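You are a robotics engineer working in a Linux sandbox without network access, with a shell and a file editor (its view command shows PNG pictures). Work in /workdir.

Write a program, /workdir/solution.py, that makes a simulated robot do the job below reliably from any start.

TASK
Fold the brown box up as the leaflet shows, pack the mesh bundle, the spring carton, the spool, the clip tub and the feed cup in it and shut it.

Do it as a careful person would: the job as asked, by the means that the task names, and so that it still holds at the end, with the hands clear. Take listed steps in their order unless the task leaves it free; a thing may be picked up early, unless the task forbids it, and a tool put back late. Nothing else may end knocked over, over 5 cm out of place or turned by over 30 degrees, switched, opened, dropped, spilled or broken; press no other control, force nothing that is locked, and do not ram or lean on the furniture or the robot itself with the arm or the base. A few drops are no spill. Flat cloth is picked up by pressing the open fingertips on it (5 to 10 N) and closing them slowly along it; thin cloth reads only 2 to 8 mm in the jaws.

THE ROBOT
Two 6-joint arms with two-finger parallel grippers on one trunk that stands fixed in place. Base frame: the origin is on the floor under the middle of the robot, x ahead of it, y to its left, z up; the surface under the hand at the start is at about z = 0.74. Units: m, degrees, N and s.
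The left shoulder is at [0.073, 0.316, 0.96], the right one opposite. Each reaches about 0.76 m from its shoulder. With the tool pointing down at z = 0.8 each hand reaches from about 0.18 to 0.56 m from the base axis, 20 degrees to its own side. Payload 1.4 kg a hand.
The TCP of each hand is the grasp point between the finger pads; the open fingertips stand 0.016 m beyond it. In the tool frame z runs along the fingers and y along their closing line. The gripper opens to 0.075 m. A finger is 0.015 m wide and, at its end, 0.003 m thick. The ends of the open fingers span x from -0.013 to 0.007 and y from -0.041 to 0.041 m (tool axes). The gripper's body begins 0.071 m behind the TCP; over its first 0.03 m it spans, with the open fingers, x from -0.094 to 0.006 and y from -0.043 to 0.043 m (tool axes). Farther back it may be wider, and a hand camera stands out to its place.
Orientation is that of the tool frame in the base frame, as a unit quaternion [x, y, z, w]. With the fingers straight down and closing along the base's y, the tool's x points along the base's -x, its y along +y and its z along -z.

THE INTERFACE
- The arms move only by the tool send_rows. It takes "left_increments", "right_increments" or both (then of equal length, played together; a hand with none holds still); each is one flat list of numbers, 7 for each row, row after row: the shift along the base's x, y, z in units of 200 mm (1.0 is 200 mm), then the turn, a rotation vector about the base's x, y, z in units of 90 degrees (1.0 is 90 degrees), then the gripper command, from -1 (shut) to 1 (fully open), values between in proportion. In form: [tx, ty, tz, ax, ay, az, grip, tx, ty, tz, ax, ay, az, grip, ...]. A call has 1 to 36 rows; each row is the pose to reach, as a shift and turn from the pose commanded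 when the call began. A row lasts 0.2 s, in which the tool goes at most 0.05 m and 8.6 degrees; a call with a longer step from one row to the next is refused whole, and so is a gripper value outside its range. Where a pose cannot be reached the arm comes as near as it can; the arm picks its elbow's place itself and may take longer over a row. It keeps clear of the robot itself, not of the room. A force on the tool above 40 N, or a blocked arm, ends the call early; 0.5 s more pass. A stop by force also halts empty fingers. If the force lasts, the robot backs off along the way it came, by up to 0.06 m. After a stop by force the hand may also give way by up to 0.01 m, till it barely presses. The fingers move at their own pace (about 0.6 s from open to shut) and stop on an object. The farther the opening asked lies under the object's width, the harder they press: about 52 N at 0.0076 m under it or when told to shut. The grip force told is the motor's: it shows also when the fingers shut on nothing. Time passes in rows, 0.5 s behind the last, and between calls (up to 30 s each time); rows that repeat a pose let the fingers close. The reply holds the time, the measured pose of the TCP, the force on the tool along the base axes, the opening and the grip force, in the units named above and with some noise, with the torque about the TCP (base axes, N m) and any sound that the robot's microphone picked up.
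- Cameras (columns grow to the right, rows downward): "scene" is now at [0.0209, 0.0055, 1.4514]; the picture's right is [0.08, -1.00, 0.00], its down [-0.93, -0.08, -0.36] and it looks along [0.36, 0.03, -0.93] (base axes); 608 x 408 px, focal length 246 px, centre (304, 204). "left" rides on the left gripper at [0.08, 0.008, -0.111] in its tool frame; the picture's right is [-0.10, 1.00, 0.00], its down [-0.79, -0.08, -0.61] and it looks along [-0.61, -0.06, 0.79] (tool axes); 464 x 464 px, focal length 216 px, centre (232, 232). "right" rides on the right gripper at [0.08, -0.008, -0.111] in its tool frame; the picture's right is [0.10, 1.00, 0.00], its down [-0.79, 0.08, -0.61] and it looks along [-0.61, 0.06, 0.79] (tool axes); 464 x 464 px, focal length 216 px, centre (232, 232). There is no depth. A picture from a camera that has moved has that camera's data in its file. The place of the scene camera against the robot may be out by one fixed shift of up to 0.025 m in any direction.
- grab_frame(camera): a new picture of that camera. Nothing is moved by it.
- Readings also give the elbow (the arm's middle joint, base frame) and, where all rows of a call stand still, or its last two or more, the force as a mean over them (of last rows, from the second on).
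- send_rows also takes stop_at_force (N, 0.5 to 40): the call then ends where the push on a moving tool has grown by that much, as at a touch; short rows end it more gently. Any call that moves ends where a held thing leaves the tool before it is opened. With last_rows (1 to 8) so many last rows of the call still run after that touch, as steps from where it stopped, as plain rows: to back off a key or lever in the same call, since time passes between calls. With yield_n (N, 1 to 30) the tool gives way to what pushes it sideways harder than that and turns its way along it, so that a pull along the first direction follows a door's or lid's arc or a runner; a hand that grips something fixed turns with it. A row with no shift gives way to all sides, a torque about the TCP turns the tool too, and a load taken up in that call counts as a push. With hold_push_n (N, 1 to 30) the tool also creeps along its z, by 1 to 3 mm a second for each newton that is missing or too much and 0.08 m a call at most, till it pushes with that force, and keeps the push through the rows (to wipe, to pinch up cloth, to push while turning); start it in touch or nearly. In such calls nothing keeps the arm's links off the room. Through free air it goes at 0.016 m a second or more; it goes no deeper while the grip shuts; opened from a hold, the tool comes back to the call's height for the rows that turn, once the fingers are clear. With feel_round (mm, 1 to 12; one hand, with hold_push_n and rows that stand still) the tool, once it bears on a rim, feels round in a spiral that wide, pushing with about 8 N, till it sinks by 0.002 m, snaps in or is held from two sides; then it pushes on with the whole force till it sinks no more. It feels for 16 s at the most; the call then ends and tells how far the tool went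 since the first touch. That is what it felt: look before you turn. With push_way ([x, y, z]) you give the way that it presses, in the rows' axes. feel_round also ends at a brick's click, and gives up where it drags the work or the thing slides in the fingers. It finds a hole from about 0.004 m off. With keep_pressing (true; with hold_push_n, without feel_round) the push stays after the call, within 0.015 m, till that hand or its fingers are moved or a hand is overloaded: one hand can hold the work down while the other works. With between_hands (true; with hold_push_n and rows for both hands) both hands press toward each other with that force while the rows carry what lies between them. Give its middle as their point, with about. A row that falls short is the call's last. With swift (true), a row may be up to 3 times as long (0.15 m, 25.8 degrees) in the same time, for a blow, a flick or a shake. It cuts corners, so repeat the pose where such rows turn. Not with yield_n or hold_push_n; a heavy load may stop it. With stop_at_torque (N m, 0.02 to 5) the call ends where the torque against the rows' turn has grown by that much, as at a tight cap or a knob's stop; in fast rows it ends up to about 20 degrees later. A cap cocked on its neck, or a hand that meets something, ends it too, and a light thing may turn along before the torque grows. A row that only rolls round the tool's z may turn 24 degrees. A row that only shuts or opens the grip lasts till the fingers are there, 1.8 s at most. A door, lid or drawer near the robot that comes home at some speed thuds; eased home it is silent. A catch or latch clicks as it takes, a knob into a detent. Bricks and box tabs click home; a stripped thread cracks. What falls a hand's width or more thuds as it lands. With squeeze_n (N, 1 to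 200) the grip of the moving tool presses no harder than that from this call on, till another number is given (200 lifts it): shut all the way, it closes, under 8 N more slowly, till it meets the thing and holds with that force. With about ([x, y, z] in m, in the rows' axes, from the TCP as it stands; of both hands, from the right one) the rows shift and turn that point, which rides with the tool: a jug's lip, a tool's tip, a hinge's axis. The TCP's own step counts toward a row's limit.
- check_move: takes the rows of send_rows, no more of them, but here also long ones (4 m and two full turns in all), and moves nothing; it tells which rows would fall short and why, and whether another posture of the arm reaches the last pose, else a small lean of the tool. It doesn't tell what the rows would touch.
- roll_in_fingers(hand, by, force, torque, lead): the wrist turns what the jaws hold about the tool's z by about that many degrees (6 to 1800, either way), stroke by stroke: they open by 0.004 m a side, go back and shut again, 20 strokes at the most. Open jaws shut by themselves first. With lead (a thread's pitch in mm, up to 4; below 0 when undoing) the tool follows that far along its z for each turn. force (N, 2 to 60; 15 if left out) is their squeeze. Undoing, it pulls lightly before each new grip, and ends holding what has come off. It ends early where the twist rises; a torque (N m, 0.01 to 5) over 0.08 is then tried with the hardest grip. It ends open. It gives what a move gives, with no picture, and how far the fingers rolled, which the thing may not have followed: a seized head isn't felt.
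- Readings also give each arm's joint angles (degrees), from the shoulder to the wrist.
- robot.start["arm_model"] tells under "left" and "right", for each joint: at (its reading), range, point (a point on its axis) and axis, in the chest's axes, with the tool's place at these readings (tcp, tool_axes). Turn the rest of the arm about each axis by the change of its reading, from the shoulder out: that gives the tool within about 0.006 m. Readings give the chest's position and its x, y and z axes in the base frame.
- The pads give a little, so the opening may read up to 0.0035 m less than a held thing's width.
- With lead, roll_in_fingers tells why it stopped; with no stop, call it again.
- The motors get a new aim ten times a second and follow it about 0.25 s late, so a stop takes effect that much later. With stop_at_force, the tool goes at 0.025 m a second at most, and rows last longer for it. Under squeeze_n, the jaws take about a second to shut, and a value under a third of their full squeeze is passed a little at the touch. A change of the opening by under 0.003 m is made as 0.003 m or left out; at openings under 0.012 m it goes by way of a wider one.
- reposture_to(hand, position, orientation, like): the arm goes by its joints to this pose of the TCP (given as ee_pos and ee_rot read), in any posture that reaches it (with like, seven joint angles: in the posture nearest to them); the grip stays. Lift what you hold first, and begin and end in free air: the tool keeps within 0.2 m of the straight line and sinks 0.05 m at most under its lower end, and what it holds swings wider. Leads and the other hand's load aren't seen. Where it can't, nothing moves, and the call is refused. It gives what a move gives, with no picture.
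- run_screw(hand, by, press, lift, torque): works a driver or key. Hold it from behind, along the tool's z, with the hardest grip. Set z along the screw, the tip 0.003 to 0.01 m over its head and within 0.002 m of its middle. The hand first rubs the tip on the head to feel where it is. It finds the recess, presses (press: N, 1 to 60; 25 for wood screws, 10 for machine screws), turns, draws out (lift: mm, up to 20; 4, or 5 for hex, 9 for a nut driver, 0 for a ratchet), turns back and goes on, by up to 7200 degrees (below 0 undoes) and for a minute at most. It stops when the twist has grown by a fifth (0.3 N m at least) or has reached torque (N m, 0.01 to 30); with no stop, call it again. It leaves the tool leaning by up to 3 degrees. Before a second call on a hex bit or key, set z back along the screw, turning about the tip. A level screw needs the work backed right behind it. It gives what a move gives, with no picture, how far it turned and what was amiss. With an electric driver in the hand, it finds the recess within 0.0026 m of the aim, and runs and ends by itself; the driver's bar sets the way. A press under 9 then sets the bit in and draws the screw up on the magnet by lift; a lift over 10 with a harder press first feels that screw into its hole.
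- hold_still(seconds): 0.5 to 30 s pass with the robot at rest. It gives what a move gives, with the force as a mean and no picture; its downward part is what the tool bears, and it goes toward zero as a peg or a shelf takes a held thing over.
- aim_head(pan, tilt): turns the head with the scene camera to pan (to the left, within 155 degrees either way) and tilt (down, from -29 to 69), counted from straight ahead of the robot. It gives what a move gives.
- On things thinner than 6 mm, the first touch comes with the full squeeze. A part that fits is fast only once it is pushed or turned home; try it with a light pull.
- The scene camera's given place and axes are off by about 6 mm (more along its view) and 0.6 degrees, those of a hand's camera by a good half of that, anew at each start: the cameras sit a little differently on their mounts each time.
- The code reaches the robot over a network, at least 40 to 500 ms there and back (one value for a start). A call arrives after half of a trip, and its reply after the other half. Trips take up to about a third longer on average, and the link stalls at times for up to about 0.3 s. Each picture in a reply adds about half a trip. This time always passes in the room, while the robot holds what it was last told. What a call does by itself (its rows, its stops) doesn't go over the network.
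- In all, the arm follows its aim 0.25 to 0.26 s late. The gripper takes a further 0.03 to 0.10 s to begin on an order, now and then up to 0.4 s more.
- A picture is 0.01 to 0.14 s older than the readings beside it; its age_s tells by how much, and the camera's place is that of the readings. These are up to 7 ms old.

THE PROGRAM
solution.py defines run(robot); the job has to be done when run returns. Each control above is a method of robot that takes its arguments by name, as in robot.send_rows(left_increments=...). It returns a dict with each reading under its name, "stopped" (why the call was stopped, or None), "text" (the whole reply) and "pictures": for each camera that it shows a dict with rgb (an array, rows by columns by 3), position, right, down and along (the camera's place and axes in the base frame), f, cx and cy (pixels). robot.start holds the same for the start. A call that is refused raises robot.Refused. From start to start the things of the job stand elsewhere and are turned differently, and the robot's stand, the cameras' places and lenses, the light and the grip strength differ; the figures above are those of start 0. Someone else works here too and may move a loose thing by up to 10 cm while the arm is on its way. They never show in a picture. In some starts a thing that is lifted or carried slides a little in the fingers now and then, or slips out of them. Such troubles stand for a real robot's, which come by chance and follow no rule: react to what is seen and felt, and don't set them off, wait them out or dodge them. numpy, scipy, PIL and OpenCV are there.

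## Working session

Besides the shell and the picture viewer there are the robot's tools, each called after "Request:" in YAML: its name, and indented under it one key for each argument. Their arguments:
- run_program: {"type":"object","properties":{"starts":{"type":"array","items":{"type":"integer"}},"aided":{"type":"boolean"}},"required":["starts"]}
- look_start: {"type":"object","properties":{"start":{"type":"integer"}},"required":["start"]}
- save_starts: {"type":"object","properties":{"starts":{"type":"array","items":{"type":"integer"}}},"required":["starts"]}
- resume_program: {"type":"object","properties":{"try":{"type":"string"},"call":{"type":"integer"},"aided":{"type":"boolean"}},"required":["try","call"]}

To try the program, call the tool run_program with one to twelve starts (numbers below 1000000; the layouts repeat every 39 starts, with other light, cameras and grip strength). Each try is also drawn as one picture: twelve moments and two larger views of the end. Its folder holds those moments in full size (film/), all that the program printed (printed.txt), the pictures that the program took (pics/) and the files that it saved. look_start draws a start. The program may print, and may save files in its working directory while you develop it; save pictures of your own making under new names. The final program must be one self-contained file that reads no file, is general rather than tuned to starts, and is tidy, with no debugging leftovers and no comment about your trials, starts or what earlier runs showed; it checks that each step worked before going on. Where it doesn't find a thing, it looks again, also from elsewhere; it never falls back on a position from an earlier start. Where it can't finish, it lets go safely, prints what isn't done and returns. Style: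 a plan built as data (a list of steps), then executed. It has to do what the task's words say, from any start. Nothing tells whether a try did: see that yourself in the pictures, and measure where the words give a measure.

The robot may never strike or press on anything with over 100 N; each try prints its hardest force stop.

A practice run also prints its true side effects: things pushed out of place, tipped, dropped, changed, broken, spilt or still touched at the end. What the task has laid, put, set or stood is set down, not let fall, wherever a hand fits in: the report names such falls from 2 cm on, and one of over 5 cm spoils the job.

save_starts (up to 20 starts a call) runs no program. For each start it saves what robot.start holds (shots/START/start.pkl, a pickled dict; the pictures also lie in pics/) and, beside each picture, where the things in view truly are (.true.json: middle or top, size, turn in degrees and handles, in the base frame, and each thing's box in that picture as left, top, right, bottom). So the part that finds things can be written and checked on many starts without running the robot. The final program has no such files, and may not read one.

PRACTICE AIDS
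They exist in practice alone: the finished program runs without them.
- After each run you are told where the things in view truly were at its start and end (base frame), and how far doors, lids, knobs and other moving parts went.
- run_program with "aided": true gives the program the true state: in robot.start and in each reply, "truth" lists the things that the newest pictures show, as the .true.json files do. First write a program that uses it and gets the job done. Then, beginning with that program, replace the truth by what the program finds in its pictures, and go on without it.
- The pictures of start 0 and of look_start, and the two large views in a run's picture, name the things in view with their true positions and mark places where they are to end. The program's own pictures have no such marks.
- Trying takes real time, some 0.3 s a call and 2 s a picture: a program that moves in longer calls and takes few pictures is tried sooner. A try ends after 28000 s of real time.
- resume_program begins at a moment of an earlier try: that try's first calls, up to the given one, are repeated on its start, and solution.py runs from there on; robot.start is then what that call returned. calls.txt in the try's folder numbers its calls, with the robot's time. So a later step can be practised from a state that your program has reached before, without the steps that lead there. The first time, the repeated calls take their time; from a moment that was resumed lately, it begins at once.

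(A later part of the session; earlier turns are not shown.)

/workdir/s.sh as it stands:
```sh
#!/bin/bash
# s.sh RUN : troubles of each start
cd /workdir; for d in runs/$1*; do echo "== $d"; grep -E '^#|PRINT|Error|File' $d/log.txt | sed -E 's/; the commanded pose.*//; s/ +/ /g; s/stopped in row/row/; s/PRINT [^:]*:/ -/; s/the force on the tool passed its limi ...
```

Request:
run_program:
  starts: [29,107,146,38,77,76,52,42,51,47,65,70]
  aided: true

```text
start 29: the program ran to its end; ended at 2638 s after 1190 calls; force stops 2, the hardest at 40 N; side effects: none; picture: runs/134_start29/film.png
truly, at the start (base frame, m): brown box middle [0.486, 0.134, 0.741], turned 157.0 degrees; mesh bundle middle [0.631, 0.478, 0.75], turned 2.0 degrees; brown box inside top [0.486, 0.132, 0.743], turned 157.0 degrees; spring carton middle [0.403, -0.292, 0.753], turned -8.0 degrees; spool middle [0.603, 0.378, 0.752], turned 106.0 degrees; clip tub middle [0.469, 0.429, 0.754], turned 85.0 degrees; feed cup middle [0.491, -0.26, 0.755], turned -17.0 degrees; brown box lid flap middle [0.366, -0.152, 0.741], turned to 0.0 degrees (shut 90.0, open 0.0); brown box lid middle [0.404, -0.061, 0.741], turned to 0.0 degrees (shut 90.0, open 0.0); brown box left lid wing middle [0.498, -0.104, 0.741], turned to 0.0 degrees (shut 90.0, open 0.0); brown box right lid wing middle [0.308, -0.023, 0.741], turned to 0.0 degrees (shut 90.0, open 0.0); brown box right front ear middle [0.425, 0.279, 0.741], turned to -0.0 degrees (shut 90.0, open 0.0)
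truly, at the end (base frame, m): brown box middle [0.386, 0.032, 0.741], turned -179.0 degrees; mesh bundle middle [0.348, -0.01, 0.753], turned 1.0 degrees; brown box inside top [0.386, 0.031, 0.743], turned -179.0 degrees; spring carton middle [0.428, -0.008, 0.756], turned 1.0 degrees; spool middle [0.33, 0.065, 0.755], turned 74.0 degrees; clip tub middle [0.436, 0.066, 0.757], turned 68.0 degrees; feed cup middle [0.387, 0.061, 0.758], turned -6.0 degrees; brown box wall top middle [0.385, 0.116, 0.785], turned to 77.0 degrees (shut 90.0, open 0.0); brown box right back ear middle [0.32, -0.052, 0.763], turned to 90.9 degrees (shut 90.0, open 0.0); brown box front wall middle [0.385, 0.119, 0.763], turned to 89.5 degrees (shut 90.0, open 0.0); brown box inner wall middle [0.385, 0.112, 0.765], turned to 101.8 degrees (shut 90.0, open 0.0); brown box lid flap middle [0.385, 0.108, 0.761], turned to 85.6 degrees (shut 90.0, open 0.0); brown box back wall middle [0.387, -0.055, 0.763], turned to 88.1 degrees (shut 90.0, open 0.0)
truly, parts that move: brown box lid flap turns from 90 (shut) to 0 (open) degrees: 0 at the start, 0 to 125 on the way, 85.6 at the end; brown box lid turns from 90 (shut) to 0 (open) degrees: 0 at the start, -1.4 to 94.5 on the way, 94.3 at the end; brown box left lid wing turns from 90 (shut) to 0 (open) degrees: 0 at the start, 0 to 164.9 on the way, 89 at the end; brown box right lid wing turns from 90 (shut) to 0 (open) degrees: 0 at the start, 0 to 164.2 on the way, 90.5 at the end; brown box right front ear turns from 90 (shut) to 0 (open) degrees: -0 at the start, -23.8 to 153.2 on the way, 89.6 at the end; brown box right side turns from 90 (shut) to 0 (open) degrees: 0 at the start, 0 to 144.8 on the way, 89.5 at the end; brown box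 front wall turns from 90 (shut) to 0 (open) degrees: -0 at the start, -0.7 to 90.7 on the way, 89.5 at the end; brown box wall top turns from 90 (shut) to 0 (open) degrees: -0 at the start, -1.6 to 79.6 on the way, 77 at the end

start 107: the program ran to its end; ended at 2192 s after 1099 calls; force stops 1, the hardest at 40 N; side effects: none; picture: runs/134_start107/film.png
truly, at the start (base frame, m): brown box middle [0.486, 0.134, 0.741], turned 157.0 degrees; mesh bundle middle [0.631, 0.479, 0.75], turned 2.0 degrees; brown box inside top [0.486, 0.132, 0.743], turned 157.0 degrees; spring carton middle [0.403, -0.292, 0.753], turned -8.0 degrees; spool middle [0.603, 0.379, 0.752], turned 106.0 degrees; clip tub middle [0.469, 0.429, 0.754], turned 85.0 degrees; feed cup middle [0.491, -0.259, 0.755], turned -17.0 degrees; brown box right lid wing middle [0.308, -0.023, 0.741], turned to 0.0 degrees (shut 90.0, open 0.0); brown box lid flap middle [0.366, -0.152, 0.741], turned to 0.0 degrees (shut 90.0, open 0.0); brown box lid middle [0.404, -0.061, 0.741], turned to 0.0 degrees (shut 90.0, open 0.0); brown box right back ear middle [0.34, 0.079, 0.741], turned to 0.0 degrees (shut 90.0, open 0.0); brown box back wall middle [0.444, 0.034, 0.741], turned to -0.0 degrees (shut 90.0, open 0.0); brown box left lid wing middle [0.498, -0.104, 0.741], turned to 0.0 degrees (shut 90.0, open 0.0); brown box right side middle [0.382, 0.178, 0.741], turned to 0.0 degrees (shut 90.0, open 0.0); brown box left back ear middle [0.548, -0.009, 0.741], turned to 0.0 degrees (shut 90.0, open 0.0); brown box right front ear middle [0.425, 0.28, 0.741], turned to -0.0 degrees (shut 90.0, open 0.0)
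truly, at the end (base frame, m): brown box middle [0.385, 0.031, 0.741], turned -177.0 degrees; mesh bundle middle [0.344, -0.009, 0.753], turned 3.0 degrees; brown box inside top [0.385, 0.029, 0.743], turned -177.0 degrees; spring carton middle [0.42, -0.017, 0.756], turned 4.0 degrees; spool middle [0.33, 0.064, 0.755], turned 75.0 degrees; clip tub middle [0.436, 0.068, 0.757], turned 101.0 degrees; feed cup middle [0.381, 0.062, 0.758], turned -2.0 degrees; brown box wall top middle [0.38, 0.114, 0.785], turned to 77.1 degrees (shut 90.0, open 0.0); brown box right back ear middle [0.322, -0.056, 0.763], turned to 90.7 degrees (shut 90.0, open 0.0); brown box front wall middle [0.38, 0.117, 0.763], turned to 89.5 degrees (shut 90.0, open 0.0); brown box inner wall middle [0.381, 0.11, 0.765], turned to 101.7 degrees (shut 90.0, open 0.0); brown box lid flap middle [0.381, 0.106, 0.761], turned to 85.4 degrees (shut 90.0, open 0.0); brown box back wall middle [0.39, -0.057, 0.763], turned to 87.9 degrees (shut 90.0, open 0.0)
truly, parts that move: brown box right lid wing turns from 90 (shut) to 0 (open) degrees: 0 at the start, 0 to 167.6 on the way, 88.8 at the end; brown box lid flap turns from 90 (shut) to 0 (open) degrees: 0 at the start, 0 to 128.2 on the way, 85.4 at the end; brown box lid turns from 90 (shut) to 0 (open) degrees: 0 at the start, -1.3 to 94.5 on the way, 94.4 at the end; brown box right back ear turns from 90 (shut) to 0 (open) degrees: 0 at the start, -26.7 to 167.7 on the way, 90.7 at the end; brown box back wall turns from 90 (shut) to 0 (open) degrees: -0 at the start, -0.6 to 87.9 on the way, 87.9 at the end; brown box left lid wing turns from 90 (shut) to 0 (open) degrees: 0 at the start, 0 to 166 on the way, 89.2 at the end; brown box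 right side turns from 90 (shut) to 0 (open) degrees: 0 at the start, 0 to 146 on the way, 88.4 at the end; brown box left back ear turns from 90 (shut) to 0 (open) degrees: 0 at the start, -16.2 to 172 on the way, 85 at the end

start 146: the program ran to its end; ended at 2560 s after 1078 calls; force stops 4, the hardest at 40 N; side effects: none; picture: runs/134_start146/film.png
truly, at the start (base frame, m): brown box middle [0.486, 0.134, 0.741], turned 157.0 degrees; mesh bundle middle [0.631, 0.478, 0.75], turned 2.0 degrees; brown box inside top [0.486, 0.132, 0.743], turned 157.0 degrees; spring carton middle [0.403, -0.292, 0.753], turned -8.0 degrees; spool middle [0.603, 0.378, 0.752], turned 106.0 degrees; clip tub middle [0.469, 0.429, 0.754], turned 85.0 degrees; feed cup middle [0.491, -0.26, 0.755], turned -17.0 degrees; brown box lid flap middle [0.366, -0.152, 0.741], turned to 0.0 degrees (shut 90.0, open 0.0); brown box right front ear middle [0.425, 0.279, 0.741], turned to -0.0 degrees (shut 90.0, open 0.0); brown box lid middle [0.404, -0.061, 0.741], turned to 0.0 degrees (shut 90.0, open 0.0); brown box left lid wing middle [0.498, -0.104, 0.741], turned to 0.0 degrees (shut 90.0, open 0.0); brown box right lid wing middle [0.308, -0.023, 0.741], turned to 0.0 degrees (shut 90.0, open 0.0)
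truly, at the end (base frame, m): brown box middle [0.388, 0.032, 0.741], turned -179.0 degrees; mesh bundle middle [0.35, -0.008, 0.753], turned 0.0 degrees; brown box inside top [0.388, 0.031, 0.743], turned -179.0 degrees; spring carton middle [0.432, -0.009, 0.756], turned 2.0 degrees; spool middle [0.332, 0.065, 0.755], turned 73.0 degrees; clip tub middle [0.438, 0.066, 0.757], turned 82.0 degrees; feed cup middle [0.388, 0.064, 0.758], turned -5.0 degrees; brown box right front ear middle [0.322, 0.115, 0.763], turned to 89.6 degrees (shut 90.0, open 0.0); brown box wall top middle [0.387, 0.116, 0.785], turned to 77.8 degrees (shut 90.0, open 0.0); brown box right back ear middle [0.322, -0.052, 0.763], turned to 89.7 degrees (shut 90.0, open 0.0); brown box front wall middle [0.387, 0.119, 0.763], turned to 89.5 degrees (shut 90.0, open 0.0); brown box inner wall middle [0.387, 0.112, 0.765], turned to 101.1 degrees (shut 90.0, open 0.0); brown box lid flap middle [0.387, 0.107, 0.761], turned to 84.6 degrees (shut 90.0, open 0.0); brown box back wall middle [0.389, -0.055, 0.763], turned to 87.3 degrees (shut 90.0, open 0.0)
truly, parts that move: brown box lid flap turns from 90 (shut) to 0 (open) degrees: 0 at the start, 0 to 125.3 on the way, 84.6 at the end; brown box right front ear turns from 90 (shut) to 0 (open) degrees: -0 at the start, -22.7 to 156.1 on the way, 89.6 at the end; brown box lid turns from 90 (shut) to 0 (open) degrees: 0 at the start, -1.1 to 95.1 on the way, 95 at the end; brown box left lid wing turns from 90 (shut) to 0 (open) degrees: 0 at the start, 0 to 165.4 on the way, 88.9 at the end; brown box right lid wing turns from 90 (shut) to 0 (open) degrees: 0 at the start, 0 to 164 on the way, 89.4 at the end; brown box right side turns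 from 90 (shut) to 0 (open) degrees: 0 at the start, 0 to 144.6 on the way, 88.5 at the end; brown box front wall turns from 90 (shut) to 0 (open) degrees: -0 at the start, -0.5 to 91.2 on the way, 89.5 at the end; brown box wall top turns from 90 (shut) to 0 (open) degrees: -0 at the start, -1.4 to 80.4 on the way, 77.8 at the end

start 38: the program ran to its end; ended at 1657 s after 847 calls; force stops 0; side effects: none; picture: runs/134_start38/film.png
truly, at the start (base frame, m): brown box middle [0.486, 0.02, 0.741], turned 172.0 degrees; mesh bundle middle [0.481, 0.412, 0.75], turned -122.0 degrees; brown box inside top [0.485, 0.018, 0.743], turned 172.0 degrees; spring carton middle [0.399, -0.344, 0.753], turned -73.0 degrees; spool middle [0.579, 0.338, 0.752], turned -174.0 degrees; clip tub middle [0.397, 0.258, 0.754], turned -79.0 degrees; feed cup middle [0.433, -0.438, 0.755], turned 47.0 degrees; brown box right front ear middle [0.388, 0.144, 0.741], turned to -0.0 degrees (shut 90.0, open 0.0); brown box right back ear middle [0.359, -0.072, 0.741], turned to 0.0 degrees (shut 90.0, open 0.0); brown box right side middle [0.373, 0.035, 0.741], turned to 0.0 degrees (shut 90.0, open 0.0); brown box right lid wing middle [0.354, -0.178, 0.741], turned to 0.0 degrees (shut 90.0, open 0.0); brown box front wall middle [0.5, 0.127, 0.741], turned to -0.0 degrees (shut 90.0, open 0.0); brown box wall top middle [0.503, 0.152, 0.741], turned to -0.0 degrees (shut 90.0, open 0.0); brown box back wall middle [0.471, -0.087, 0.741], turned to -0.0 degrees (shut 90.0, open 0.0); brown box inner wall middle [0.507, 0.176, 0.741], turned to 0.0 degrees (shut 90.0, open 0.0); brown box lid middle [0.457, -0.189, 0.741], turned to 0.0 degrees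 (shut 90.0, open 0.0)
truly, at the end (base frame, m): brown box middle [0.387, -0.015, 0.741], turned 176.0 degrees; mesh bundle middle [0.345, -0.051, 0.753], turned 176.0 degrees; brown box inside top [0.387, -0.016, 0.743], turned 176.0 degrees; spring carton middle [0.425, -0.058, 0.756], turned -3.0 degrees; spool middle [0.333, 0.022, 0.755], turned 62.0 degrees; clip tub middle [0.439, 0.015, 0.757], turned -68.0 degrees; feed cup middle [0.389, 0.016, 0.758], turned 58.0 degrees; brown box right back ear middle [0.315, -0.093, 0.763], turned to 90.5 degrees (shut 90.0, open 0.0); brown box back wall middle [0.382, -0.102, 0.763], turned to 87.8 degrees (shut 90.0, open 0.0); brown box right front ear middle [0.328, 0.073, 0.763], turned to 89.6 degrees (shut 90.0, open 0.0); brown box wall top middle [0.392, 0.069, 0.785], turned to 78.0 degrees (shut 90.0, open 0.0)
truly, parts that move: brown box right front ear turns from 90 (shut) to 0 (open) degrees: -0 at the start, -23.5 to 155.2 on the way, 89.6 at the end; brown box right back ear turns from 90 (shut) to 0 (open) degrees: 0 at the start, -23.5 to 172 on the way, 90.5 at the end; brown box right side turns from 90 (shut) to 0 (open) degrees: 0 at the start, 0 to 144.8 on the way, 89.5 at the end; brown box right lid wing turns from 90 (shut) to 0 (open) degrees: 0 at the start, 0 to 167.8 on the way, 91 at the end; brown box front wall turns from 90 (shut) to 0 (open) degrees: -0 at the start, -0.5 to 90.7 on the way, 89.5 at the end; brown box wall top turns from 90 (shut) to 0 (open) degrees: -0 at the start, -1.2 to 80.3 on the way, 78 at the end; brown box back wall turns from 90 (shut) to 0 (open) degrees: -0 at the start, -0.2 to 87.8 on the way, 87.8 at the end; brown box inner wall turns from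 90 (shut) to 0 (open) degrees: 0 at the start, 0 to 129.8 on the way, 100.8 at the end

start 77: the program ran to its end; ended at 1662 s after 817 calls; force stops 0; side effects: none; picture: runs/134_start77/film.png
truly, at the start (base frame, m): brown box middle [0.486, 0.02, 0.741], turned 172.0 degrees; mesh bundle middle [0.481, 0.412, 0.75], turned -122.0 degrees; brown box inside top [0.485, 0.018, 0.743], turned 172.0 degrees; spring carton middle [0.399, -0.344, 0.753], turned -73.0 degrees; spool middle [0.579, 0.338, 0.752], turned -174.0 degrees; clip tub middle [0.397, 0.258, 0.754], turned -79.0 degrees; feed cup middle [0.433, -0.438, 0.755], turned 47.0 degrees; brown box right lid wing middle [0.354, -0.178, 0.741], turned to 0.0 degrees (shut 90.0, open 0.0); brown box right front ear middle [0.388, 0.144, 0.741], turned to -0.0 degrees (shut 90.0, open 0.0); brown box right back ear middle [0.359, -0.072, 0.741], turned to 0.0 degrees (shut 90.0, open 0.0); brown box lid middle [0.457, -0.189, 0.741], turned to 0.0 degrees (shut 90.0, open 0.0); brown box inner wall middle [0.507, 0.176, 0.741], turned to 0.0 degrees (shut 90.0, open 0.0); brown box back wall middle [0.471, -0.087, 0.741], turned to -0.0 degrees (shut 90.0, open 0.0); brown box wall top middle [0.503, 0.152, 0.741], turned to -0.0 degrees (shut 90.0, open 0.0); brown box right side middle [0.373, 0.035, 0.741], turned to 0.0 degrees (shut 90.0, open 0.0); brown box front wall middle [0.5, 0.127, 0.741], turned to -0.0 degrees (shut 90.0, open 0.0)
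truly, at the end (base frame, m): brown box middle [0.387, -0.014, 0.741], turned 177.0 degrees; mesh bundle middle [0.345, -0.05, 0.753], turned 177.0 degrees; brown box inside top [0.387, -0.015, 0.743], turned 177.0 degrees; spring carton middle [0.427, -0.058, 0.756], turned -4.0 degrees; spool middle [0.334, 0.023, 0.755], turned 62.0 degrees; clip tub middle [0.439, 0.018, 0.757], turned -68.0 degrees; feed cup middle [0.389, 0.018, 0.758], turned 58.0 degrees; brown box right back ear middle [0.314, -0.092, 0.763], turned to 91.5 degrees (shut 90.0, open 0.0); brown box back wall middle [0.381, -0.101, 0.763], turned to 88.5 degrees (shut 90.0, open 0.0); brown box wall top middle [0.392, 0.07, 0.785], turned to 78.0 degrees (shut 90.0, open 0.0)
truly, parts that move: brown box right lid wing turns from 90 (shut) to 0 (open) degrees: 0 at the start, 0 to 166.7 on the way, 91.4 at the end; brown box right front ear turns from 90 (shut) to 0 (open) degrees: -0 at the start, -24.7 to 155.4 on the way, 89.6 at the end; brown box right back ear turns from 90 (shut) to 0 (open) degrees: 0 at the start, -24.6 to 171.6 on the way, 91.5 at the end; brown box lid turns from 90 (shut) to 0 (open) degrees: 0 at the start, -1.5 to 93.9 on the way, 93.8 at the end; brown box inner wall turns from 90 (shut) to 0 (open) degrees: 0 at the start, 0 to 130.4 on the way, 100.8 at the end; brown box back wall turns from 90 (shut) to 0 (open) degrees: -0 at the start, -0.3 to 88.5 on the way, 88.5 at the end; brown box wall top turns from 90 (shut) to 0 (open) degrees: -0 at the start, -1.6 to 80.4 on the way, 78 at the end; brown box right side turns from 90 (shut) to 0 (open) degrees: 0 at the start, 0 to 145.3 on the way, 89.5 at the end

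start 76: the program ran to its end; ended at 1770 s after 897 calls; force stops 1, the hardest at 40 N; side effects: none; picture: runs/134_start76/film.png
truly, at the start (base frame, m): brown box middle [0.469, 0.09, 0.741], turned -172.0 degrees; mesh bundle middle [0.413, 0.403, 0.75], turned -147.0 degrees; brown box inside top [0.469, 0.088, 0.743], turned -172.0 degrees; spring carton middle [0.593, -0.311, 0.753], turned 46.0 degrees; clip tub middle [0.541, 0.429, 0.754], turned 3.0 degrees; feed cup middle [0.725, -0.195, 0.755], turned -78.0 degrees; brown box right front ear middle [0.341, 0.183, 0.741], turned to -0.0 degrees (shut 90.0, open 0.0); brown box wall top middle [0.449, 0.222, 0.741], turned to -0.0 degrees (shut 90.0, open 0.0); brown box inner wall middle [0.446, 0.246, 0.741], turned to 0.0 degrees (shut 90.0, open 0.0); brown box front wall middle [0.453, 0.197, 0.741], turned to -0.0 degrees (shut 90.0, open 0.0); brown box right side middle [0.357, 0.073, 0.741], turned to 0.0 degrees (shut 90.0, open 0.0); brown box left front ear middle [0.565, 0.216, 0.741], turned to -0.0 degrees (shut 90.0, open 0.0); brown box right back ear middle [0.373, -0.033, 0.741], turned to 0.0 degrees (shut 90.0, open 0.0); brown box left side middle [0.581, 0.107, 0.741], turned to 0.0 degrees (shut 90.0, open 0.0); brown box back wall middle [0.485, -0.017, 0.741], turned to -0.0 degrees (shut 90.0, open 0.0); brown box right lid wing middle [0.398, -0.137, 0.741], turned to 0.0 degrees (shut 90.0, open 0.0)
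truly, at the end (base frame, m): brown box middle [0.388, 0.012, 0.741], turned 176.0 degrees; mesh bundle middle [0.345, -0.026, 0.753], turned 176.0 degrees; brown box inside top [0.388, 0.01, 0.743], turned 176.0 degrees; spring carton middle [0.426, -0.031, 0.756], turned -4.0 degrees; spool middle [0.338, 0.048, 0.755], turned 77.0 degrees; clip tub middle [0.441, 0.039, 0.757], turned -90.0 degrees; feed cup middle [0.389, 0.043, 0.758], turned -80.0 degrees; brown box right front ear middle [0.329, 0.099, 0.763], turned to 89.6 degrees (shut 90.0, open 0.0); brown box wall top middle [0.394, 0.095, 0.785], turned to 76.7 degrees (shut 90.0, open 0.0); brown box front wall middle [0.394, 0.098, 0.763], turned to 89.5 degrees (shut 90.0, open 0.0); brown box inner wall middle [0.393, 0.091, 0.765], turned to 102.1 degrees (shut 90.0, open 0.0); brown box lid flap middle [0.393, 0.087, 0.761], turned to 85.8 degrees (shut 90.0, open 0.0); brown box right back ear middle [0.316, -0.067, 0.763], turned to 91.1 degrees (shut 90.0, open 0.0)
truly, parts that move: brown box right front ear turns from 90 (shut) to 0 (open) degrees: -0 at the start, -22.1 to 150.3 on the way, 89.6 at the end; brown box wall top turns from 90 (shut) to 0 (open) degrees: -0 at the start, -1.1 to 79.7 on the way, 76.7 at the end; brown box inner wall turns from 90 (shut) to 0 (open) degrees: 0 at the start, 0 to 130.1 on the way, 102.1 at the end; brown box front wall turns from 90 (shut) to 0 (open) degrees: -0 at the start, -0.6 to 91 on the way, 89.5 at the end; brown box right side turns from 90 (shut) to 0 (open) degrees: 0 at the start, 0 to 144.4 on the way, 89.5 at the end; brown box left front ear turns from 90 (shut) to 0 (open) degrees: -0 at the start, -15.9 to 170.3 on the way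, 89.5 at the end; brown box right back ear turns from 90 (shut) to 0 (open) degrees: 0 at the start, -22.1 to 167 on the way, 91.1 at the end; brown box left side turns from 90 (shut) to 0 (open) degrees: 0 at the start, 0 to 141.9 on the way, 89.5 at the end

start 52: the program ran to its end; ended at 1814 s after 967 calls; force stops 4, the hardest at 40 N; side effects: none; picture: runs/134_start52/film.png
truly, at the start (base frame, m): brown box middle [0.392, 0.117, 0.741], turned 141.0 degrees; mesh bundle middle [0.303, 0.477, 0.75], turned -14.0 degrees; brown box inside top [0.391, 0.116, 0.743], turned 141.0 degrees; spring carton middle [0.464, -0.382, 0.753], turned 179.0 degrees; clip tub middle [0.286, 0.368, 0.754], turned 141.0 degrees; feed cup middle [0.462, -0.137, 0.755], turned 15.0 degrees; brown box right side middle [0.304, 0.188, 0.741], turned to 0.0 degrees (shut 90.0, open 0.0); brown box right front ear middle [0.373, 0.274, 0.741], turned to 0.0 degrees (shut 90.0, open 0.0); brown box right back ear middle [0.236, 0.104, 0.741], turned to 0.0 degrees (shut 90.0, open 0.0); brown box front wall middle [0.46, 0.201, 0.741], turned to -0.0 degrees (shut 90.0, open 0.0); brown box wall top middle [0.476, 0.22, 0.741], turned to -0.0 degrees (shut 90.0, open 0.0); brown box inner wall middle [0.491, 0.239, 0.741], turned to 0.0 degrees (shut 90.0, open 0.0); brown box back wall middle [0.324, 0.033, 0.741], turned to -0.0 degrees (shut 90.0, open 0.0); brown box left lid wing middle [0.338, -0.115, 0.741], turned to 0.0 degrees (shut 90.0, open 0.0); brown box lid flap middle [0.197, -0.124, 0.741], turned to 0.0 degrees (shut 90.0, open 0.0); brown box right lid wing middle [0.177, 0.016, 0.741], turned to 0.0 degrees (shut 90.0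, open 0.0)
truly, at the end (base frame, m): brown box middle [0.337, 0.02, 0.741], turned 180.0 degrees; mesh bundle middle [0.298, -0.02, 0.753], turned -1.0 degrees; brown box inside top [0.337, 0.019, 0.743], turned 180.0 degrees; spring carton middle [0.381, -0.022, 0.756], turned -179.0 degrees; spool middle [0.283, 0.053, 0.755], turned -65.0 degrees; clip tub middle [0.389, 0.057, 0.757], turned 110.0 degrees; feed cup middle [0.336, 0.053, 0.758], turned 15.0 degrees; brown box wall top middle [0.337, 0.104, 0.785], turned to 79.7 degrees (shut 90.0, open 0.0); brown box front wall middle [0.337, 0.107, 0.763], turned to 89.4 degrees (shut 90.0, open 0.0); brown box inner wall middle [0.337, 0.1, 0.765], turned to 99.2 degrees (shut 90.0, open 0.0); brown box lid flap middle [0.337, 0.095, 0.761], turned to 84.9 degrees (shut 90.0, open 0.0); brown box right back ear middle [0.27, -0.063, 0.763], turned to 90.1 degrees (shut 90.0, open 0.0); brown box back wall middle [0.337, -0.067, 0.763], turned to 87.5 degrees (shut 90.0, open 0.0)
truly, parts that move: brown box right side turns from 90 (shut) to 0 (open) degrees: 0 at the start, 0 to 145.7 on the way, 89.6 at the end; brown box right front ear turns from 90 (shut) to 0 (open) degrees: 0 at the start, -26 to 154.2 on the way, 89.5 at the end; brown box right back ear turns from 90 (shut) to 0 (open) degrees: 0 at the start, -26 to 172 on the way, 90.1 at the end; brown box front wall turns from 90 (shut) to 0 (open) degrees: -0 at the start, -0.6 to 91.2 on the way, 89.4 at the end; brown box wall top turns from 90 (shut) to 0 (open) degrees: -0 at the start, -1.2 to 82.4 on the way, 79.7 at the end; brown box inner wall turns from 90 (shut) to 0 (open) degrees: 0 at the start, 0 to 130.8 on the way, 99.2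 at the end; brown box back wall turns from 90 (shut) to 0 (open) degrees: -0 at the start, -0.2 to 87.5 on the way, 87.5 at the end; brown box left lid wing turns from 90 (shut) to 0 (open) degrees: 0 at the start, 0 to 164.1 on the way, 87.6 at the end

start 42: the program ran to its end; ended at 1805 s after 886 calls; force stops 2, the hardest at 40 N; side effects: none; picture: runs/134_start42/film.png
truly, at the start (base frame, m): brown box middle [0.312, -0.078, 0.741], turned 159.0 degrees; mesh bundle middle [0.281, 0.224, 0.75], turned -156.0 degrees; brown box inside top [0.312, -0.08, 0.743], turned 159.0 degrees; spring carton middle [0.246, -0.516, 0.753], turned 37.0 degrees; spool middle [0.555, 0.329, 0.752], turned -146.0 degrees; clip tub middle [0.38, 0.2, 0.754], turned 22.0 degrees; feed cup middle [0.443, -0.47, 0.755], turned 98.0 degrees; brown box left back ear middle [0.379, -0.219, 0.741], turned to 0.0 degrees (shut 90.0, open 0.0); brown box back wall middle [0.273, -0.179, 0.741], turned to -0.0 degrees (shut 90.0, open 0.0); brown box left side middle [0.418, -0.119, 0.741], turned to 0.0 degrees (shut 90.0, open 0.0); brown box left lid wing middle [0.332, -0.315, 0.741], turned to 0.0 degrees (shut 90.0, open 0.0); brown box lid middle [0.236, -0.275, 0.741], turned to 0.0 degrees (shut 90.0, open 0.0); brown box right side middle [0.207, -0.037, 0.741], turned to 0.0 degrees (shut 90.0, open 0.0); brown box left front ear middle [0.458, -0.016, 0.741], turned to -0.0 degrees (shut 90.0, open 0.0); brown box front wall middle [0.351, 0.023, 0.741], turned to -0.0 degrees (shut 90.0, open 0.0); brown box lid flap middle [0.2, -0.367, 0.741], turned to 0.0 degrees (shut 90.0, open 0.0)
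truly, at the end (base frame, m): brown box middle [0.323, -0.029, 0.741], turned -179.0 degrees; mesh bundle middle [0.286, -0.067, 0.753], turned -179.0 degrees; brown box inside top [0.323, -0.031, 0.743], turned -179.0 degrees; spring carton middle [0.365, -0.067, 0.756], turned 1.0 degrees; spool middle [0.266, 0.006, 0.755], turned -71.0 degrees; clip tub middle [0.376, 0.007, 0.757], turned 23.0 degrees; feed cup middle [0.324, 0.003, 0.758], turned 130.0 degrees; brown box right back ear middle [0.257, -0.113, 0.763], turned to 91.7 degrees (shut 90.0, open 0.0); brown box back wall middle [0.324, -0.116, 0.763], turned to 88.7 degrees (shut 90.0, open 0.0); brown box wall top middle [0.322, 0.055, 0.785], turned to 79.1 degrees (shut 90.0, open 0.0); brown box left back ear middle [0.392, -0.11, 0.763], turned to 91.7 degrees (shut 90.0, open 0.0); brown box front wall middle [0.322, 0.058, 0.763], turned to 89.4 degrees (shut 90.0, open 0.0)
truly, parts that move: brown box left back ear turns from 90 (shut) to 0 (open) degrees: 0 at the start, -13.5 to 172 on the way, 91.7 at the end; brown box back wall turns from 90 (shut) to 0 (open) degrees: -0 at the start, -0.3 to 88.7 on the way, 88.7 at the end; brown box left side turns from 90 (shut) to 0 (open) degrees: 0 at the start, 0 to 140.9 on the way, 89.5 at the end; brown box left lid wing turns from 90 (shut) to 0 (open) degrees: 0 at the start, 0 to 164.1 on the way, 87.5 at the end; brown box lid turns from 90 (shut) to 0 (open) degrees: 0 at the start, -1.4 to 93.8 on the way, 93.6 at the end; brown box right side turns from 90 (shut) to 0 (open) degrees: 0 at the start, 0 to 145.5 on the way, 89.5 at the end; brown box left front ear turns from 90 (shut) to 0 (open) degrees: -0 at the start, -13.5 to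 151.3 on the way, 89.5 at the end; brown box front wall turns from 90 (shut) to 0 (open) degrees: -0 at the start, -6.3 to 91 on the way, 89.4 at the end

start 51: the program ran to its end; ended at 1921 s after 894 calls; force stops 0; side effects: none; picture: runs/134_start51/film.png
truly, at the start (base frame, m): brown box middle [0.409, -0.05, 0.741], turned 160.0 degrees; mesh bundle middle [0.419, 0.319, 0.75], turned -19.0 degrees; brown box inside top [0.408, -0.052, 0.743], turned 160.0 degrees; spring carton middle [0.455, -0.438, 0.753], turned 129.0 degrees; spool middle [0.586, 0.231, 0.752], turned -11.0 degrees; clip tub middle [0.312, 0.195, 0.754], turned -160.0 degrees; feed cup middle [0.598, -0.355, 0.755], turned 173.0 degrees; brown box right back ear middle [0.266, -0.113, 0.741], turned to 0.0 degrees (shut 90.0, open 0.0); brown box right lid wing middle [0.239, -0.217, 0.741], turned to 0.0 degrees (shut 90.0, open 0.0); brown box back wall middle [0.372, -0.152, 0.741], turned to -0.0 degrees (shut 90.0, open 0.0); brown box lid middle [0.338, -0.249, 0.741], turned to 0.0 degrees (shut 90.0, open 0.0); brown box right front ear middle [0.34, 0.092, 0.741], turned to -0.0 degrees (shut 90.0, open 0.0); brown box right side middle [0.302, -0.012, 0.741], turned to 0.0 degrees (shut 90.0, open 0.0); brown box lid flap middle [0.304, -0.342, 0.741], turned to 0.0 degrees (shut 90.0, open 0.0); brown box left lid wing middle [0.434, -0.286, 0.741], turned to 0.0 degrees (shut 90.0, open 0.0); brown box left back ear middle [0.479, -0.189, 0.741], turned to 0.0 degrees (shut 90.0, open 0.0)
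truly, at the end (base frame, m): brown box middle [0.338, -0.03, 0.741], turned -179.0 degrees; mesh bundle middle [0.298, -0.067, 0.753], turned 1.0 degrees; brown box inside top [0.338, -0.031, 0.743], turned -179.0 degrees; spring carton middle [0.377, -0.068, 0.756], turned -180.0 degrees; spool middle [0.285, 0.004, 0.755], turned 110.0 degrees; clip tub middle [0.391, 0.005, 0.757], turned -160.0 degrees; feed cup middle [0.337, 0.003, 0.758], turned -37.0 degrees; brown box right back ear middle [0.272, -0.113, 0.763], turned to 91.4 degrees (shut 90.0, open 0.0); brown box back wall middle [0.34, -0.117, 0.763], turned to 88.4 degrees (shut 90.0, open 0.0); brown box wall top middle [0.337, 0.054, 0.785], turned to 78.3 degrees (shut 90.0, open 0.0); brown box left back ear middle [0.407, -0.111, 0.763], turned to 91.4 degrees (shut 90.0, open 0.0); brown box right front ear middle [0.272, 0.053, 0.763], turned to 89.5 degrees (shut 90.0, open 0.0); brown box front wall middle [0.337, 0.057, 0.763], turned to 89.5 degrees (shut 90.0, open 0.0); brown box inner wall middle [0.337, 0.05, 0.765], turned to 100.5 degrees (shut 90.0, open 0.0)
truly, parts that move: brown box right back ear turns from 90 (shut) to 0 (open) degrees: 0 at the start, -23.5 to 166.8 on the way, 91.4 at the end; brown box right lid wing turns from 90 (shut) to 0 (open) degrees: 0 at the start, 0 to 167 on the way, 92.1 at the end; brown box back wall turns from 90 (shut) to 0 (open) degrees: -0 at the start, -0.4 to 88.4 on the way, 88.4 at the end; brown box lid turns from 90 (shut) to 0 (open) degrees: 0 at the start, -1.5 to 94 on the way, 93.9 at the end; brown box right front ear turns from 90 (shut) to 0 (open) degrees: -0 at the start, -23.5 to 158.2 on the way, 89.5 at the end;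 brown box right side turns from 90 (shut) to 0 (open) degrees: 0 at the start, 0 to 144.8 on the way, 89.5 at the end; brown box lid flap turns from 90 (shut) to 0 (open) degrees: 0 at the start, 0 to 126.4 on the way, 86 at the end; brown box left lid wing turns from 90 (shut) to 0 (open) degrees: 0 at the start, 0 to 164.9 on the way, 88.3 at the end

start 47: the program ran to its end; ended at 1809 s after 892 calls; force stops 1, the hardest at 40 N; side effects: none; picture: runs/134_start47/film.png
truly, at the start (base frame, m): brown box middle [0.378, 0.003, 0.742], turned 159.0 degrees; mesh bundle middle [0.244, 0.248, 0.75], turned -26.0 degrees; brown box inside top [0.378, 0.001, 0.743], turned 159.0 degrees; spring carton middle [0.222, -0.375, 0.753], turned -138.0 degrees; spool middle [0.315, 0.365, 0.752], turned 48.0 degrees; clip tub middle [0.412, 0.221, 0.754], turned 55.0 degrees; feed cup middle [0.368, -0.49, 0.755], turned -31.0 degrees; brown box back wall middle [0.339, -0.098, 0.742], turned to -0.0 degrees (shut 90.0, open 0.0); brown box lid middle [0.303, -0.194, 0.741], turned to 0.0 degrees (shut 90.0, open 0.0); brown box right back ear middle [0.234, -0.057, 0.742], turned to 0.0 degrees (shut 90.0, open 0.0); brown box right front ear middle [0.312, 0.146, 0.741], turned to 0.0 degrees (shut 90.0, open 0.0); brown box right lid wing middle [0.205, -0.16, 0.741], turned to 0.0 degrees (shut 90.0, open 0.0); brown box left back ear middle [0.445, -0.138, 0.742], turned to 0.0 degrees (shut 90.0, open 0.0); brown box right side middle [0.273, 0.043, 0.742], turned to 0.0 degrees (shut 90.0, open 0.0); brown box front wall middle [0.417, 0.104, 0.742], turned to 0.0 degrees (shut 90.0, open 0.0); brown box left lid wing middle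 [0.398, -0.234, 0.742], turned to 0.0 degrees (shut 90.0, open 0.0)
truly, at the end (base frame, m): brown box middle [0.342, -0.029, 0.741], turned -179.0 degrees; mesh bundle middle [0.303, -0.067, 0.753], turned 1.0 degrees; brown box inside top [0.342, -0.031, 0.743], turned -179.0 degrees; spring carton middle [0.384, -0.071, 0.756], turned -180.0 degrees; spool middle [0.285, 0.003, 0.755], turned 33.0 degrees; clip tub middle [0.394, 0.004, 0.757], turned 56.0 degrees; feed cup middle [0.342, 0.003, 0.758], turned 0.0 degrees; brown box right back ear middle [0.276, -0.113, 0.763], turned to 91.6 degrees (shut 90.0, open 0.0); brown box back wall middle [0.343, -0.116, 0.763], turned to 88.6 degrees (shut 90.0, open 0.0); brown box left back ear middle [0.41, -0.111, 0.763], turned to 91.6 degrees (shut 90.0, open 0.0); brown box wall top middle [0.34, 0.054, 0.785], turned to 78.4 degrees (shut 90.0, open 0.0); brown box right front ear middle [0.276, 0.053, 0.763], turned to 89.5 degrees (shut 90.0, open 0.0); brown box front wall middle [0.34, 0.057, 0.763], turned to 89.5 degrees (shut 90.0, open 0.0); brown box lid middle [0.342, -0.035, 0.781], turned to 93.7 degrees (shut 90.0, open 0.0); brown box right lid wing middle [0.255, -0.035, 0.765], turned to 90.4 degrees (shut 90.0, open 0.0); brown box inner wall middle [0.34, 0.05, 0.765], turned to 100.5 degrees (shut 90.0, open 0.0)
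truly, parts that move: brown box back wall turns from 90 (shut) to 0 (open) degrees: -0 at the start, -0.2 to 88.6 on the way, 88.6 at the end; brown box lid turns from 90 (shut) to 0 (open) degrees: 0 at the start, -1.4 to 93.8 on the way, 93.7 at the end; brown box right back ear turns from 90 (shut) to 0 (open) degrees: 0 at the start, -22.3 to 171 on the way, 91.6 at the end; brown box right front ear turns from 90 (shut) to 0 (open) degrees: 0 at the start, -22.3 to 156.7 on the way, 89.5 at the end; brown box right lid wing turns from 90 (shut) to 0 (open) degrees: 0 at the start, 0 to 165.5 on the way, 90.4 at the end; brown box left back ear turns from 90 (shut) to 0 (open) degrees: 0 at the start, -13.3 to 172 on the way, 91.6 at the end; brown box right side turns from 90 (shut) to 0 (open) degrees: 0 at the start, 0 to 144.4 on the way, 89.5 at the end; brown box front wall turns from 90 (shut) to 0 (open) degrees: 0 at the start, -0.6 to 90.7 on the way, 89.5 at the end

start 65: the program ran to its end; ended at 1837 s after 933 calls; force stops 1, the hardest at 40 N; side effects: none; picture: runs/134_start65/film.png
truly, at the start (base frame, m): brown box middle [0.381, 0.046, 0.741], turned 162.0 degrees; mesh bundle middle [0.524, 0.268, 0.75], turned 20.0 degrees; brown box inside top [0.381, 0.045, 0.743], turned 162.0 degrees; spring carton middle [0.487, -0.35, 0.753], turned 78.0 degrees; spool middle [0.336, 0.267, 0.752], turned -87.0 degrees; clip tub middle [0.463, 0.374, 0.754], turned 75.0 degrees; feed cup middle [0.412, -0.377, 0.755], turned 55.0 degrees; brown box right front ear middle [0.308, 0.186, 0.741], turned to -0.0 degrees (shut 90.0, open 0.0); brown box inner wall middle [0.43, 0.196, 0.741], turned to 0.0 degrees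 (shut 90.0, open 0.0); brown box wall top middle [0.423, 0.173, 0.741], turned to -0.0 degrees (shut 90.0, open 0.0); brown box front wall middle [0.415, 0.149, 0.741], turned to -0.0 degrees (shut 90.0, open 0.0); brown box right side middle [0.274, 0.081, 0.741], turned to 0.0 degrees (shut 90.0, open 0.0); brown box right lid wing middle [0.216, -0.125, 0.741], turned to 0.0 degrees (shut 90.0, open 0.0); brown box right back ear middle [0.241, -0.021, 0.741], turned to 0.0 degrees (shut 90.0, open 0.0); brown box lid middle [0.316, -0.155, 0.741], turned to 0.0 degrees (shut 90.0, open 0.0); brown box back wall middle [0.348, -0.057, 0.741], turned to -0.0 degrees (shut 90.0, open 0.0)
truly, at the end (base frame, m): brown box middle [0.338, -0.009, 0.741], turned -174.0 degrees; mesh bundle middle [0.303, -0.052, 0.753], turned 6.0 degrees; brown box inside top [0.338, -0.01, 0.743], turned -174.0 degrees; spring carton middle [0.383, -0.044, 0.756], turned -174.0 degrees; spool middle [0.279, 0.02, 0.755], turned -80.0 degrees; clip tub middle [0.386, 0.03, 0.757], turned 67.0 degrees; feed cup middle [0.335, 0.026, 0.758], turned 78.0 degrees; brown box right back ear middle [0.28, -0.099, 0.763], turned to 89.9 degrees (shut 90.0, open 0.0); brown box wall top middle [0.328, 0.074, 0.785], turned to 77.0 degrees (shut 90.0, open 0.0); brown box back wall middle [0.347, -0.096, 0.763], turned to 87.3 degrees (shut 90.0, open 0.0); brown box right front ear middle [0.264, 0.067, 0.763], turned to 89.6 degrees (shut 90.0, open 0.0); brown box front wall middle [0.328, 0.078, 0.763], turned to 89.5 degrees (shut 90.0, open 0.0); brown box inner wall middle [0.329, 0.071, 0.765], turned to 101.8 degrees (shut 90.0, open 0.0); brown box lid flap middle [0.329, 0.066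, 0.761], turned to 84.6 degrees (shut 90.0, open 0.0)
truly, parts that move: brown box right front ear turns from 90 (shut) to 0 (open) degrees: -0 at the start, -33.1 to 153.7 on the way, 89.6 at the end; brown box inner wall turns from 90 (shut) to 0 (open) degrees: 0 at the start, 0 to 130.8 on the way, 101.8 at the end; brown box wall top turns from 90 (shut) to 0 (open) degrees: -0 at the start, -1.1 to 79.6 on the way, 77 at the end; brown box front wall turns from 90 (shut) to 0 (open) degrees: -0 at the start, -0.5 to 90.7 on the way, 89.5 at the end; brown box right side turns from 90 (shut) to 0 (open) degrees: 0 at the start, 0 to 148.2 on the way, 89.6 at the end; brown box right lid wing turns from 90 (shut) to 0 (open) degrees: 0 at the start, 0 to 168.1 on the way, 89.8 at the end; brown box right back ear turns from 90 (shut) to 0 (open) degrees: 0 at the start, -33.1 to 165.8 on the way, 89.9 at the end; brown box lid turns from 90 (shut) to 0 (open) degrees: 0 at the start, -1.4 to 95 on the way, 95 at the end

start 70: the program ran to its end; ended at 2136 s after 975 calls; force stops 4, the hardest at 40 N; side effects: none; picture: runs/134_start70/film.png
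truly, at the start (base frame, m): brown box middle [0.458, -0.036, 0.741], turned 32.0 degrees; mesh bundle middle [0.521, 0.417, 0.75], turned -18.0 degrees; brown box inside top [0.457, -0.035, 0.743], turned 32.0 degrees; spring carton middle [0.537, -0.385, 0.753], turned -20.0 degrees; spool middle [0.729, 0.248, 0.752], turned 5.0 degrees; clip tub middle [0.53, 0.292, 0.754], turned -47.0 degrees; feed cup middle [0.389, -0.35, 0.755], turned 98.0 degrees; brown box left side middle [0.363, -0.097, 0.741], turned to 0.0 degrees (shut 90.0, open 0.0); brown box left back ear middle [0.305, -0.006, 0.741], turned to 0.0 degrees (shut 90.0, open 0.0); brown box left front ear middle [0.422, -0.19, 0.741], turned to 0.0 degrees (shut 90.0, open 0.0); brown box lid flap middle [0.292, 0.225, 0.741], turned to 0.0 degrees (shut 90.0, open 0.0); brown box lid middle [0.345, 0.142, 0.741], turned to -0.0 degrees (shut 90.0, open 0.0); brown box left lid wing middle [0.256, 0.089, 0.741], turned to 0.0 degrees (shut 90.0, open 0.0); brown box back wall middle [0.4, 0.055, 0.741], turned to -0.0 degrees (shut 90.0, open 0.0); brown box right lid wing middle [0.431, 0.2, 0.741], turned to 0.0 degrees (shut 90.0, open 0.0); brown box front wall middle [0.517, -0.127, 0.741], turned to -0.0 degrees (shut 90.0, open 0.0)
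truly, at the end (base frame, m): brown box middle [0.388, -0.029, 0.741], turned 4.0 degrees; mesh bundle middle [0.349, -0.063, 0.753], turned 4.0 degrees; brown box inside top [0.388, -0.027, 0.743], turned 4.0 degrees; spring carton middle [0.433, -0.06, 0.756], turned 4.0 degrees; spool middle [0.332, 0.008, 0.755], turned -5.0 degrees; clip tub middle [0.44, 0.017, 0.757], turned -59.0 degrees; feed cup middle [0.384, 0.01, 0.758], turned 147.0 degrees; brown box wall top middle [0.393, -0.112, 0.785], turned to 76.2 degrees (shut 90.0, open 0.0); brown box front wall middle [0.393, -0.115, 0.763], turned to 89.5 degrees (shut 90.0, open 0.0); brown box inner wall middle [0.393, -0.108, 0.765], turned to 102.5 degrees (shut 90.0, open 0.0); brown box left back ear middle [0.315, 0.049, 0.763], turned to 91.4 degrees (shut 90.0, open 0.0)
truly, parts that move: brown box left side turns from 90 (shut) to 0 (open) degrees: 0 at the start, 0 to 145.5 on the way, 89.5 at the end; brown box left back ear turns from 90 (shut) to 0 (open) degrees: 0 at the start, -25 to 171.6 on the way, 91.4 at the end; brown box left front ear turns from 90 (shut) to 0 (open) degrees: 0 at the start, -25 to 151.9 on the way, 89.6 at the end; brown box lid flap turns from 90 (shut) to 0 (open) degrees: 0 at the start, 0 to 125.9 on the way, 85.9 at the end; brown box lid turns from 90 (shut) to 0 (open) degrees: -0 at the start, -1.3 to 94 on the way, 94 at the end; brown box left lid wing turns from 90 (shut) to 0 (open) degrees: 0 at the start, 0 to 163.1 on the way, 90.6 at the end; brown box back wall turns from 90 (shut) to 0 (open) degrees: -0 at the start, -0.5 to 34.5 on the way, 29.1 at the end; brown box right lid wing turns from 90 (shut) to 0 (open) degrees: 0 at the start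, 0 to 164.1 on the way, 89.6 at the end
```

```bash
cd /workdir; ./s.sh 134
```

```text
== runs/134_start107
#end @1099 t2192 pics 129
== runs/134_start146
#end @1078 t2559 pics 125
== runs/134_start29
#11 fold the far side up @187 t423
  - row 2 (left hand): the arm was blocked
#end @1190 t2638 pics 134
== runs/134_start38
#end @847 t1656 pics 101
== runs/134_start42
#9 square the blank @87 t166
  - row 6 (right hand):  40 N 
#end @886 t1805 pics 106
== runs/134_start47
#end @892 t1808 pics 105
== runs/134_start51
#end @894 t1920 pics 104
== runs/134_start52
#9 square the blank @67 t124
  - row 4 (right hand):  40 N 
#27 pack the spring carton @831 t1560
  - the spring carton slipped out
#end @967 t1814 pics 115
== runs/134_start65
#5 get the spring carton out of the way @45 t90
  - the spring carton is not in the fingers
#end @933 t1837 pics 114
== runs/134_start70
#end @975 t2136 pics 114
== runs/134_start76
#end @897 t1770 pics 109
== runs/134_start77
#end @817 t1662 pics 100
02:17
```

```bash
cd /workdir && for s in 29 107 146 38 77 76 52 42 51 47 65 70; do echo "$s $(grep -E '^  [0-9]+ [slr] ' runs/134_start$s/log.txt | tail -1 | cut -c1-120)"; done; cat src/60_lid.py
```

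```text
29   1190 s  303 0.97 (395 7 178) e[9 -25 -2.7] BW=95/88 L=82 FL=61/86
107   1099 s  412 0.96 (394 11 181) e[9 -20 -2.2] BW=87/88 L=91 FL=66/85 RBE=86/91
146   1078 s  354 0.91 (396 12 179) e[8 -20 -2.2] BW=86/87 L=91 FL=65/85
38   847 s  369 0.92 (378 -16 176) e[-9 -1 0.0] BW=86/88 L=91
77   817 s  360 0.9 (378 -13 177) e[-9 0 -0.1] BW=86/88 L=91
76   897 s  406 0.93 (387 22 178) e[-1 10 2.1] BW=94 L=82 FL=66/86
52   967 s  529 0.98 (336 19 180) e[-1 -1 -0.1] BW=87/88 L=92 FL=59/85
42   886 s  461 0.88 (334 -29 181) e[11 -0 0.3] BW=87/89 L=92
51   894 s  372 0.95 (332 -27 181) e[-6 3 0.2] BW=88/88 L=89 RBE=86/91
47   892 s  487 0.89 (335 -28 181) e[-7 2 -0.0] BW=87/89 L=92/94 RBE=86/92
65   933 s  453 0.89 (332 -8 187) e[-6 0 0.8] BW=85/87 L=94 FL=67/85 RBE=83/90
70   975 s  332 0.95 (375 -23 4) e[-13 6 -0.1] BW=94 L=83 FL=62/86


LID_LOOSE = (('back wall', 0, 92), ('lid', 0, 95))
HORN = 0.007        # opening of the jaws that guide the flap


class Lid(End):
    def __init__(self, rig):
        super().__init__(rig, 1, ('back wall', 'lid', 'lid flap'))
        rig.worked.add('lid')

    def lift(self):
        """Pinch the flap and lift the lid by it, far enough to start the back wall's crease."""
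        rig, h = self.rig, self.hand

        def at(rise):
            lid = min(0.4 * rise, 11)
            return self.tool(apply(self.frames(rise - lid, lid, rig.angle('lid flap'))[2], [0, 0.305, CARD / 2]),
                             rise + rig.angle('lid flap') - 90 - min(3, 0.1 * rise))
        self.pinch(lambda: at(rig.angle('back wall') + rig.angle('lid')), 0.03)
        path = [at(rise) for rise in np.linspace(rig.angle('back wall') + rig.angle('lid'), 44, 9)]
        path = [T for T in path if rig.arm[h].room([T]) > 0]
        rig.go(h, *path[1:], push=[1.5 * -T[:3, 2] for T in path[1:]], step=0.015, rest=2, loose=True)
        rig.go(h, *path[-2:2:-1], step=0.015, rest=0, loose=True)
        rig.go(h, path[3], grip=0.03, rest=3, loose=True)
        withdraw(rig, h, 0.05)

    def behind(self, wall, lid, along, lean):
        """The shut fingers on the lid's outer face, so far from its crease."""
        return self.tool(apply(self.frames(wall, lid, 90)[1], [0, 0.1297 + along, -0.003]), lean)

    def push_up(self):
        """Get under the lid's end. Tells the way on from there till the back wall stands, and the lid's fold by then."""
        rig, first, lid = self.rig, self.rig.angle('back wall') - 5, self.rig.angle('lid')
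        last = np.clip(4 + 1.5 * lid, 4, 58)
        path = [self.behind(wall, np.interp(wall, [first, 90], [lid, last]), 0.14, np.interp(wall + lid, [10, 28], [-60, -50]))
                for wall in np.linspace(first, 90, 10)]
        path = [shifted(T, max(0, TABLE + 0.0035 - apply(T, TIP)[2]) * Z) for T in path]
        rig.travel(self.hand, shifted(path[0], 0.06 * self.out), headroom(rig), 0.0)
        rig.go(self.hand, path[0], step=0.012)
        return path[1:], last

    def stand(self):
        path = self.push_up()[0] + [self.behind(90, 10, 0.14, -48)]
        self.rig.go(self.hand, *path, step=0.02, rest=2)
        self.rig.go(self.hand, *path[-2:0:-1], shifted(path[1], 0.05 * self.out), step=0.02)

    def over(self, lid):
        """The pose that holds the lid at this fold."""
        return self.behind(90, lid, np.interp(lid, [0, 45, 72], [0.14, 0.135, 0.115]), np.interp(lid, [0, 76], [-50, -40]))

    def fold_held(self):
        """The lid's fold, by where the fingers on it are."""
        _, y, z = apply(inv(self.rig.box()) @ self.rig.tool(self.hand), TIP) - [0, 0.0867, 0.049]
        return np.degrees(np.arctan2(-y, z))

    def pin(self):
        """Hold the box down by the top of its front wall, with the outer finger of the other hand; the inner one
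        stands just inside the wall. Tells the point of touch."""
        rig, other, R = self.rig, OTHER[self.hand], leaning(self.rig, -1, 38)
        inward = (HORN / 2 + 0.003) * rot(self.axis, 38) @ self.out

        def at(height):
            return tool_at(apply(rig.box(), [0, -0.0855, height]) + inward, R)
        rig.travel(other, at(0.073), 0.1, HORN)
        observe(rig, other)
        rig.go(other, at(0.052), step=0.012)
        rig.settle(other)
        rig.go(other, *[at(0.0445)] * 2, push=[np.zeros(3), -16 * Z], step=0.004, loose=True)
        touch = apply(rig.tool(other), TIP) - inward
        if touch[2] < TABLE + 0.033:
            raise Failed('the finger missed the front wall')
        return touch

    def tuck(self, touch):
        """Stand the pinning hand up, so that its inner finger bends the flap in, and lower the lid along it.
        Tells whether the flap went into the box."""
        rig, h, other = self.rig, self.hand, OTHER[self.hand]
        pinned = rig.tool(other)
        for rise, lid, force in ((14, 63, 1.5), (24, 67, 2), (24, 73, 3), (21, 77, 4.5), (16, 80, 6), (10, 83, 6), (0, 83, 3)):
            T = about(touch, self.axis, -rise) @ pinned
            rig.follow({h: [self.over(lid)], other: [T]}, pushes={h: -force * Z, other: wrench_at(T, touch, -13 * Z)}, step=0.005, loose=True)
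        return self.fold_held() > 80

    def bring_over(self):
        """Swing the lid over and tuck its flap in."""
        rig, h = self.rig, self.hand
        touch = self.pin()
        path, lid = self.push_up()
        path += [self.over(fold) for fold in np.linspace(lid, 62, 2 + int((62 - lid) / 7))[1:]]
        rig.force_along(h, path, 0.0, TIP, most=4)
        rig.expect({'back wall': 50, 'lid': 50})
        if not self.tuck(touch):
            rig.go(h, self.over(50), self.over(25), self.behind(55, 30, 0.15, -50))
            raise Failed('the flap has not gone in')
        withdraw(rig, OTHER[h], 0.04)

    def press(self):
        rig, h = self.rig, self.hand
        for force in (4, 10):
            rig.go(h, self.over(90), push=-force * Z, step=0.005)
        rig.go(h, rig.goal[h], shifted(rig.goal[h], 0.02 * Z), step=0.006)
        rig.go(h, shifted(rig.goal[h], 0.06 * Z))


def raise_back(rig):
    """Crease the back wall and leave it and the lid half raised."""
    lid = Lid(rig)
    hold_base(rig, -0.03, 25, 18)
    for act in (Lid.lift, Lid.lift, Lid.stand):
        if rig.angle('back wall') + 0.8 * rig.angle('lid') < (25 if act is Lid.stand else 4):
            act(lid)
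            rig.expect({'back wall': 38 if act is Lid.stand else 10})
            park(rig, lid.hand)
            observe(rig, 'scene', ('back wall', 0, 60))
    withdraw(rig, OTHER[lid.hand])
    if rig.angle('back wall') < 25:
        raise Failed('the back wall stays down')


def shut_lid(rig):
    lid = Lid(rig)
    park(rig, *HANDS)
    if rig.angle('back wall') + rig.angle('lid') < 168:
        lid.bring_over()
    else:
        rig.travel(lid.hand, lid.over(68), 0.13, 0.0)
    lid.press()
    park(rig, *HANDS)
    rig.expect({'back wall': 90, 'lid': 91})
    observe(rig, 'scene', *LID_LOOSE)
    if rig.angle('back wall') < 80 or rig.angle('back wall') + rig.angle('lid') < 174:
        raise Failed('the lid is not down')
```

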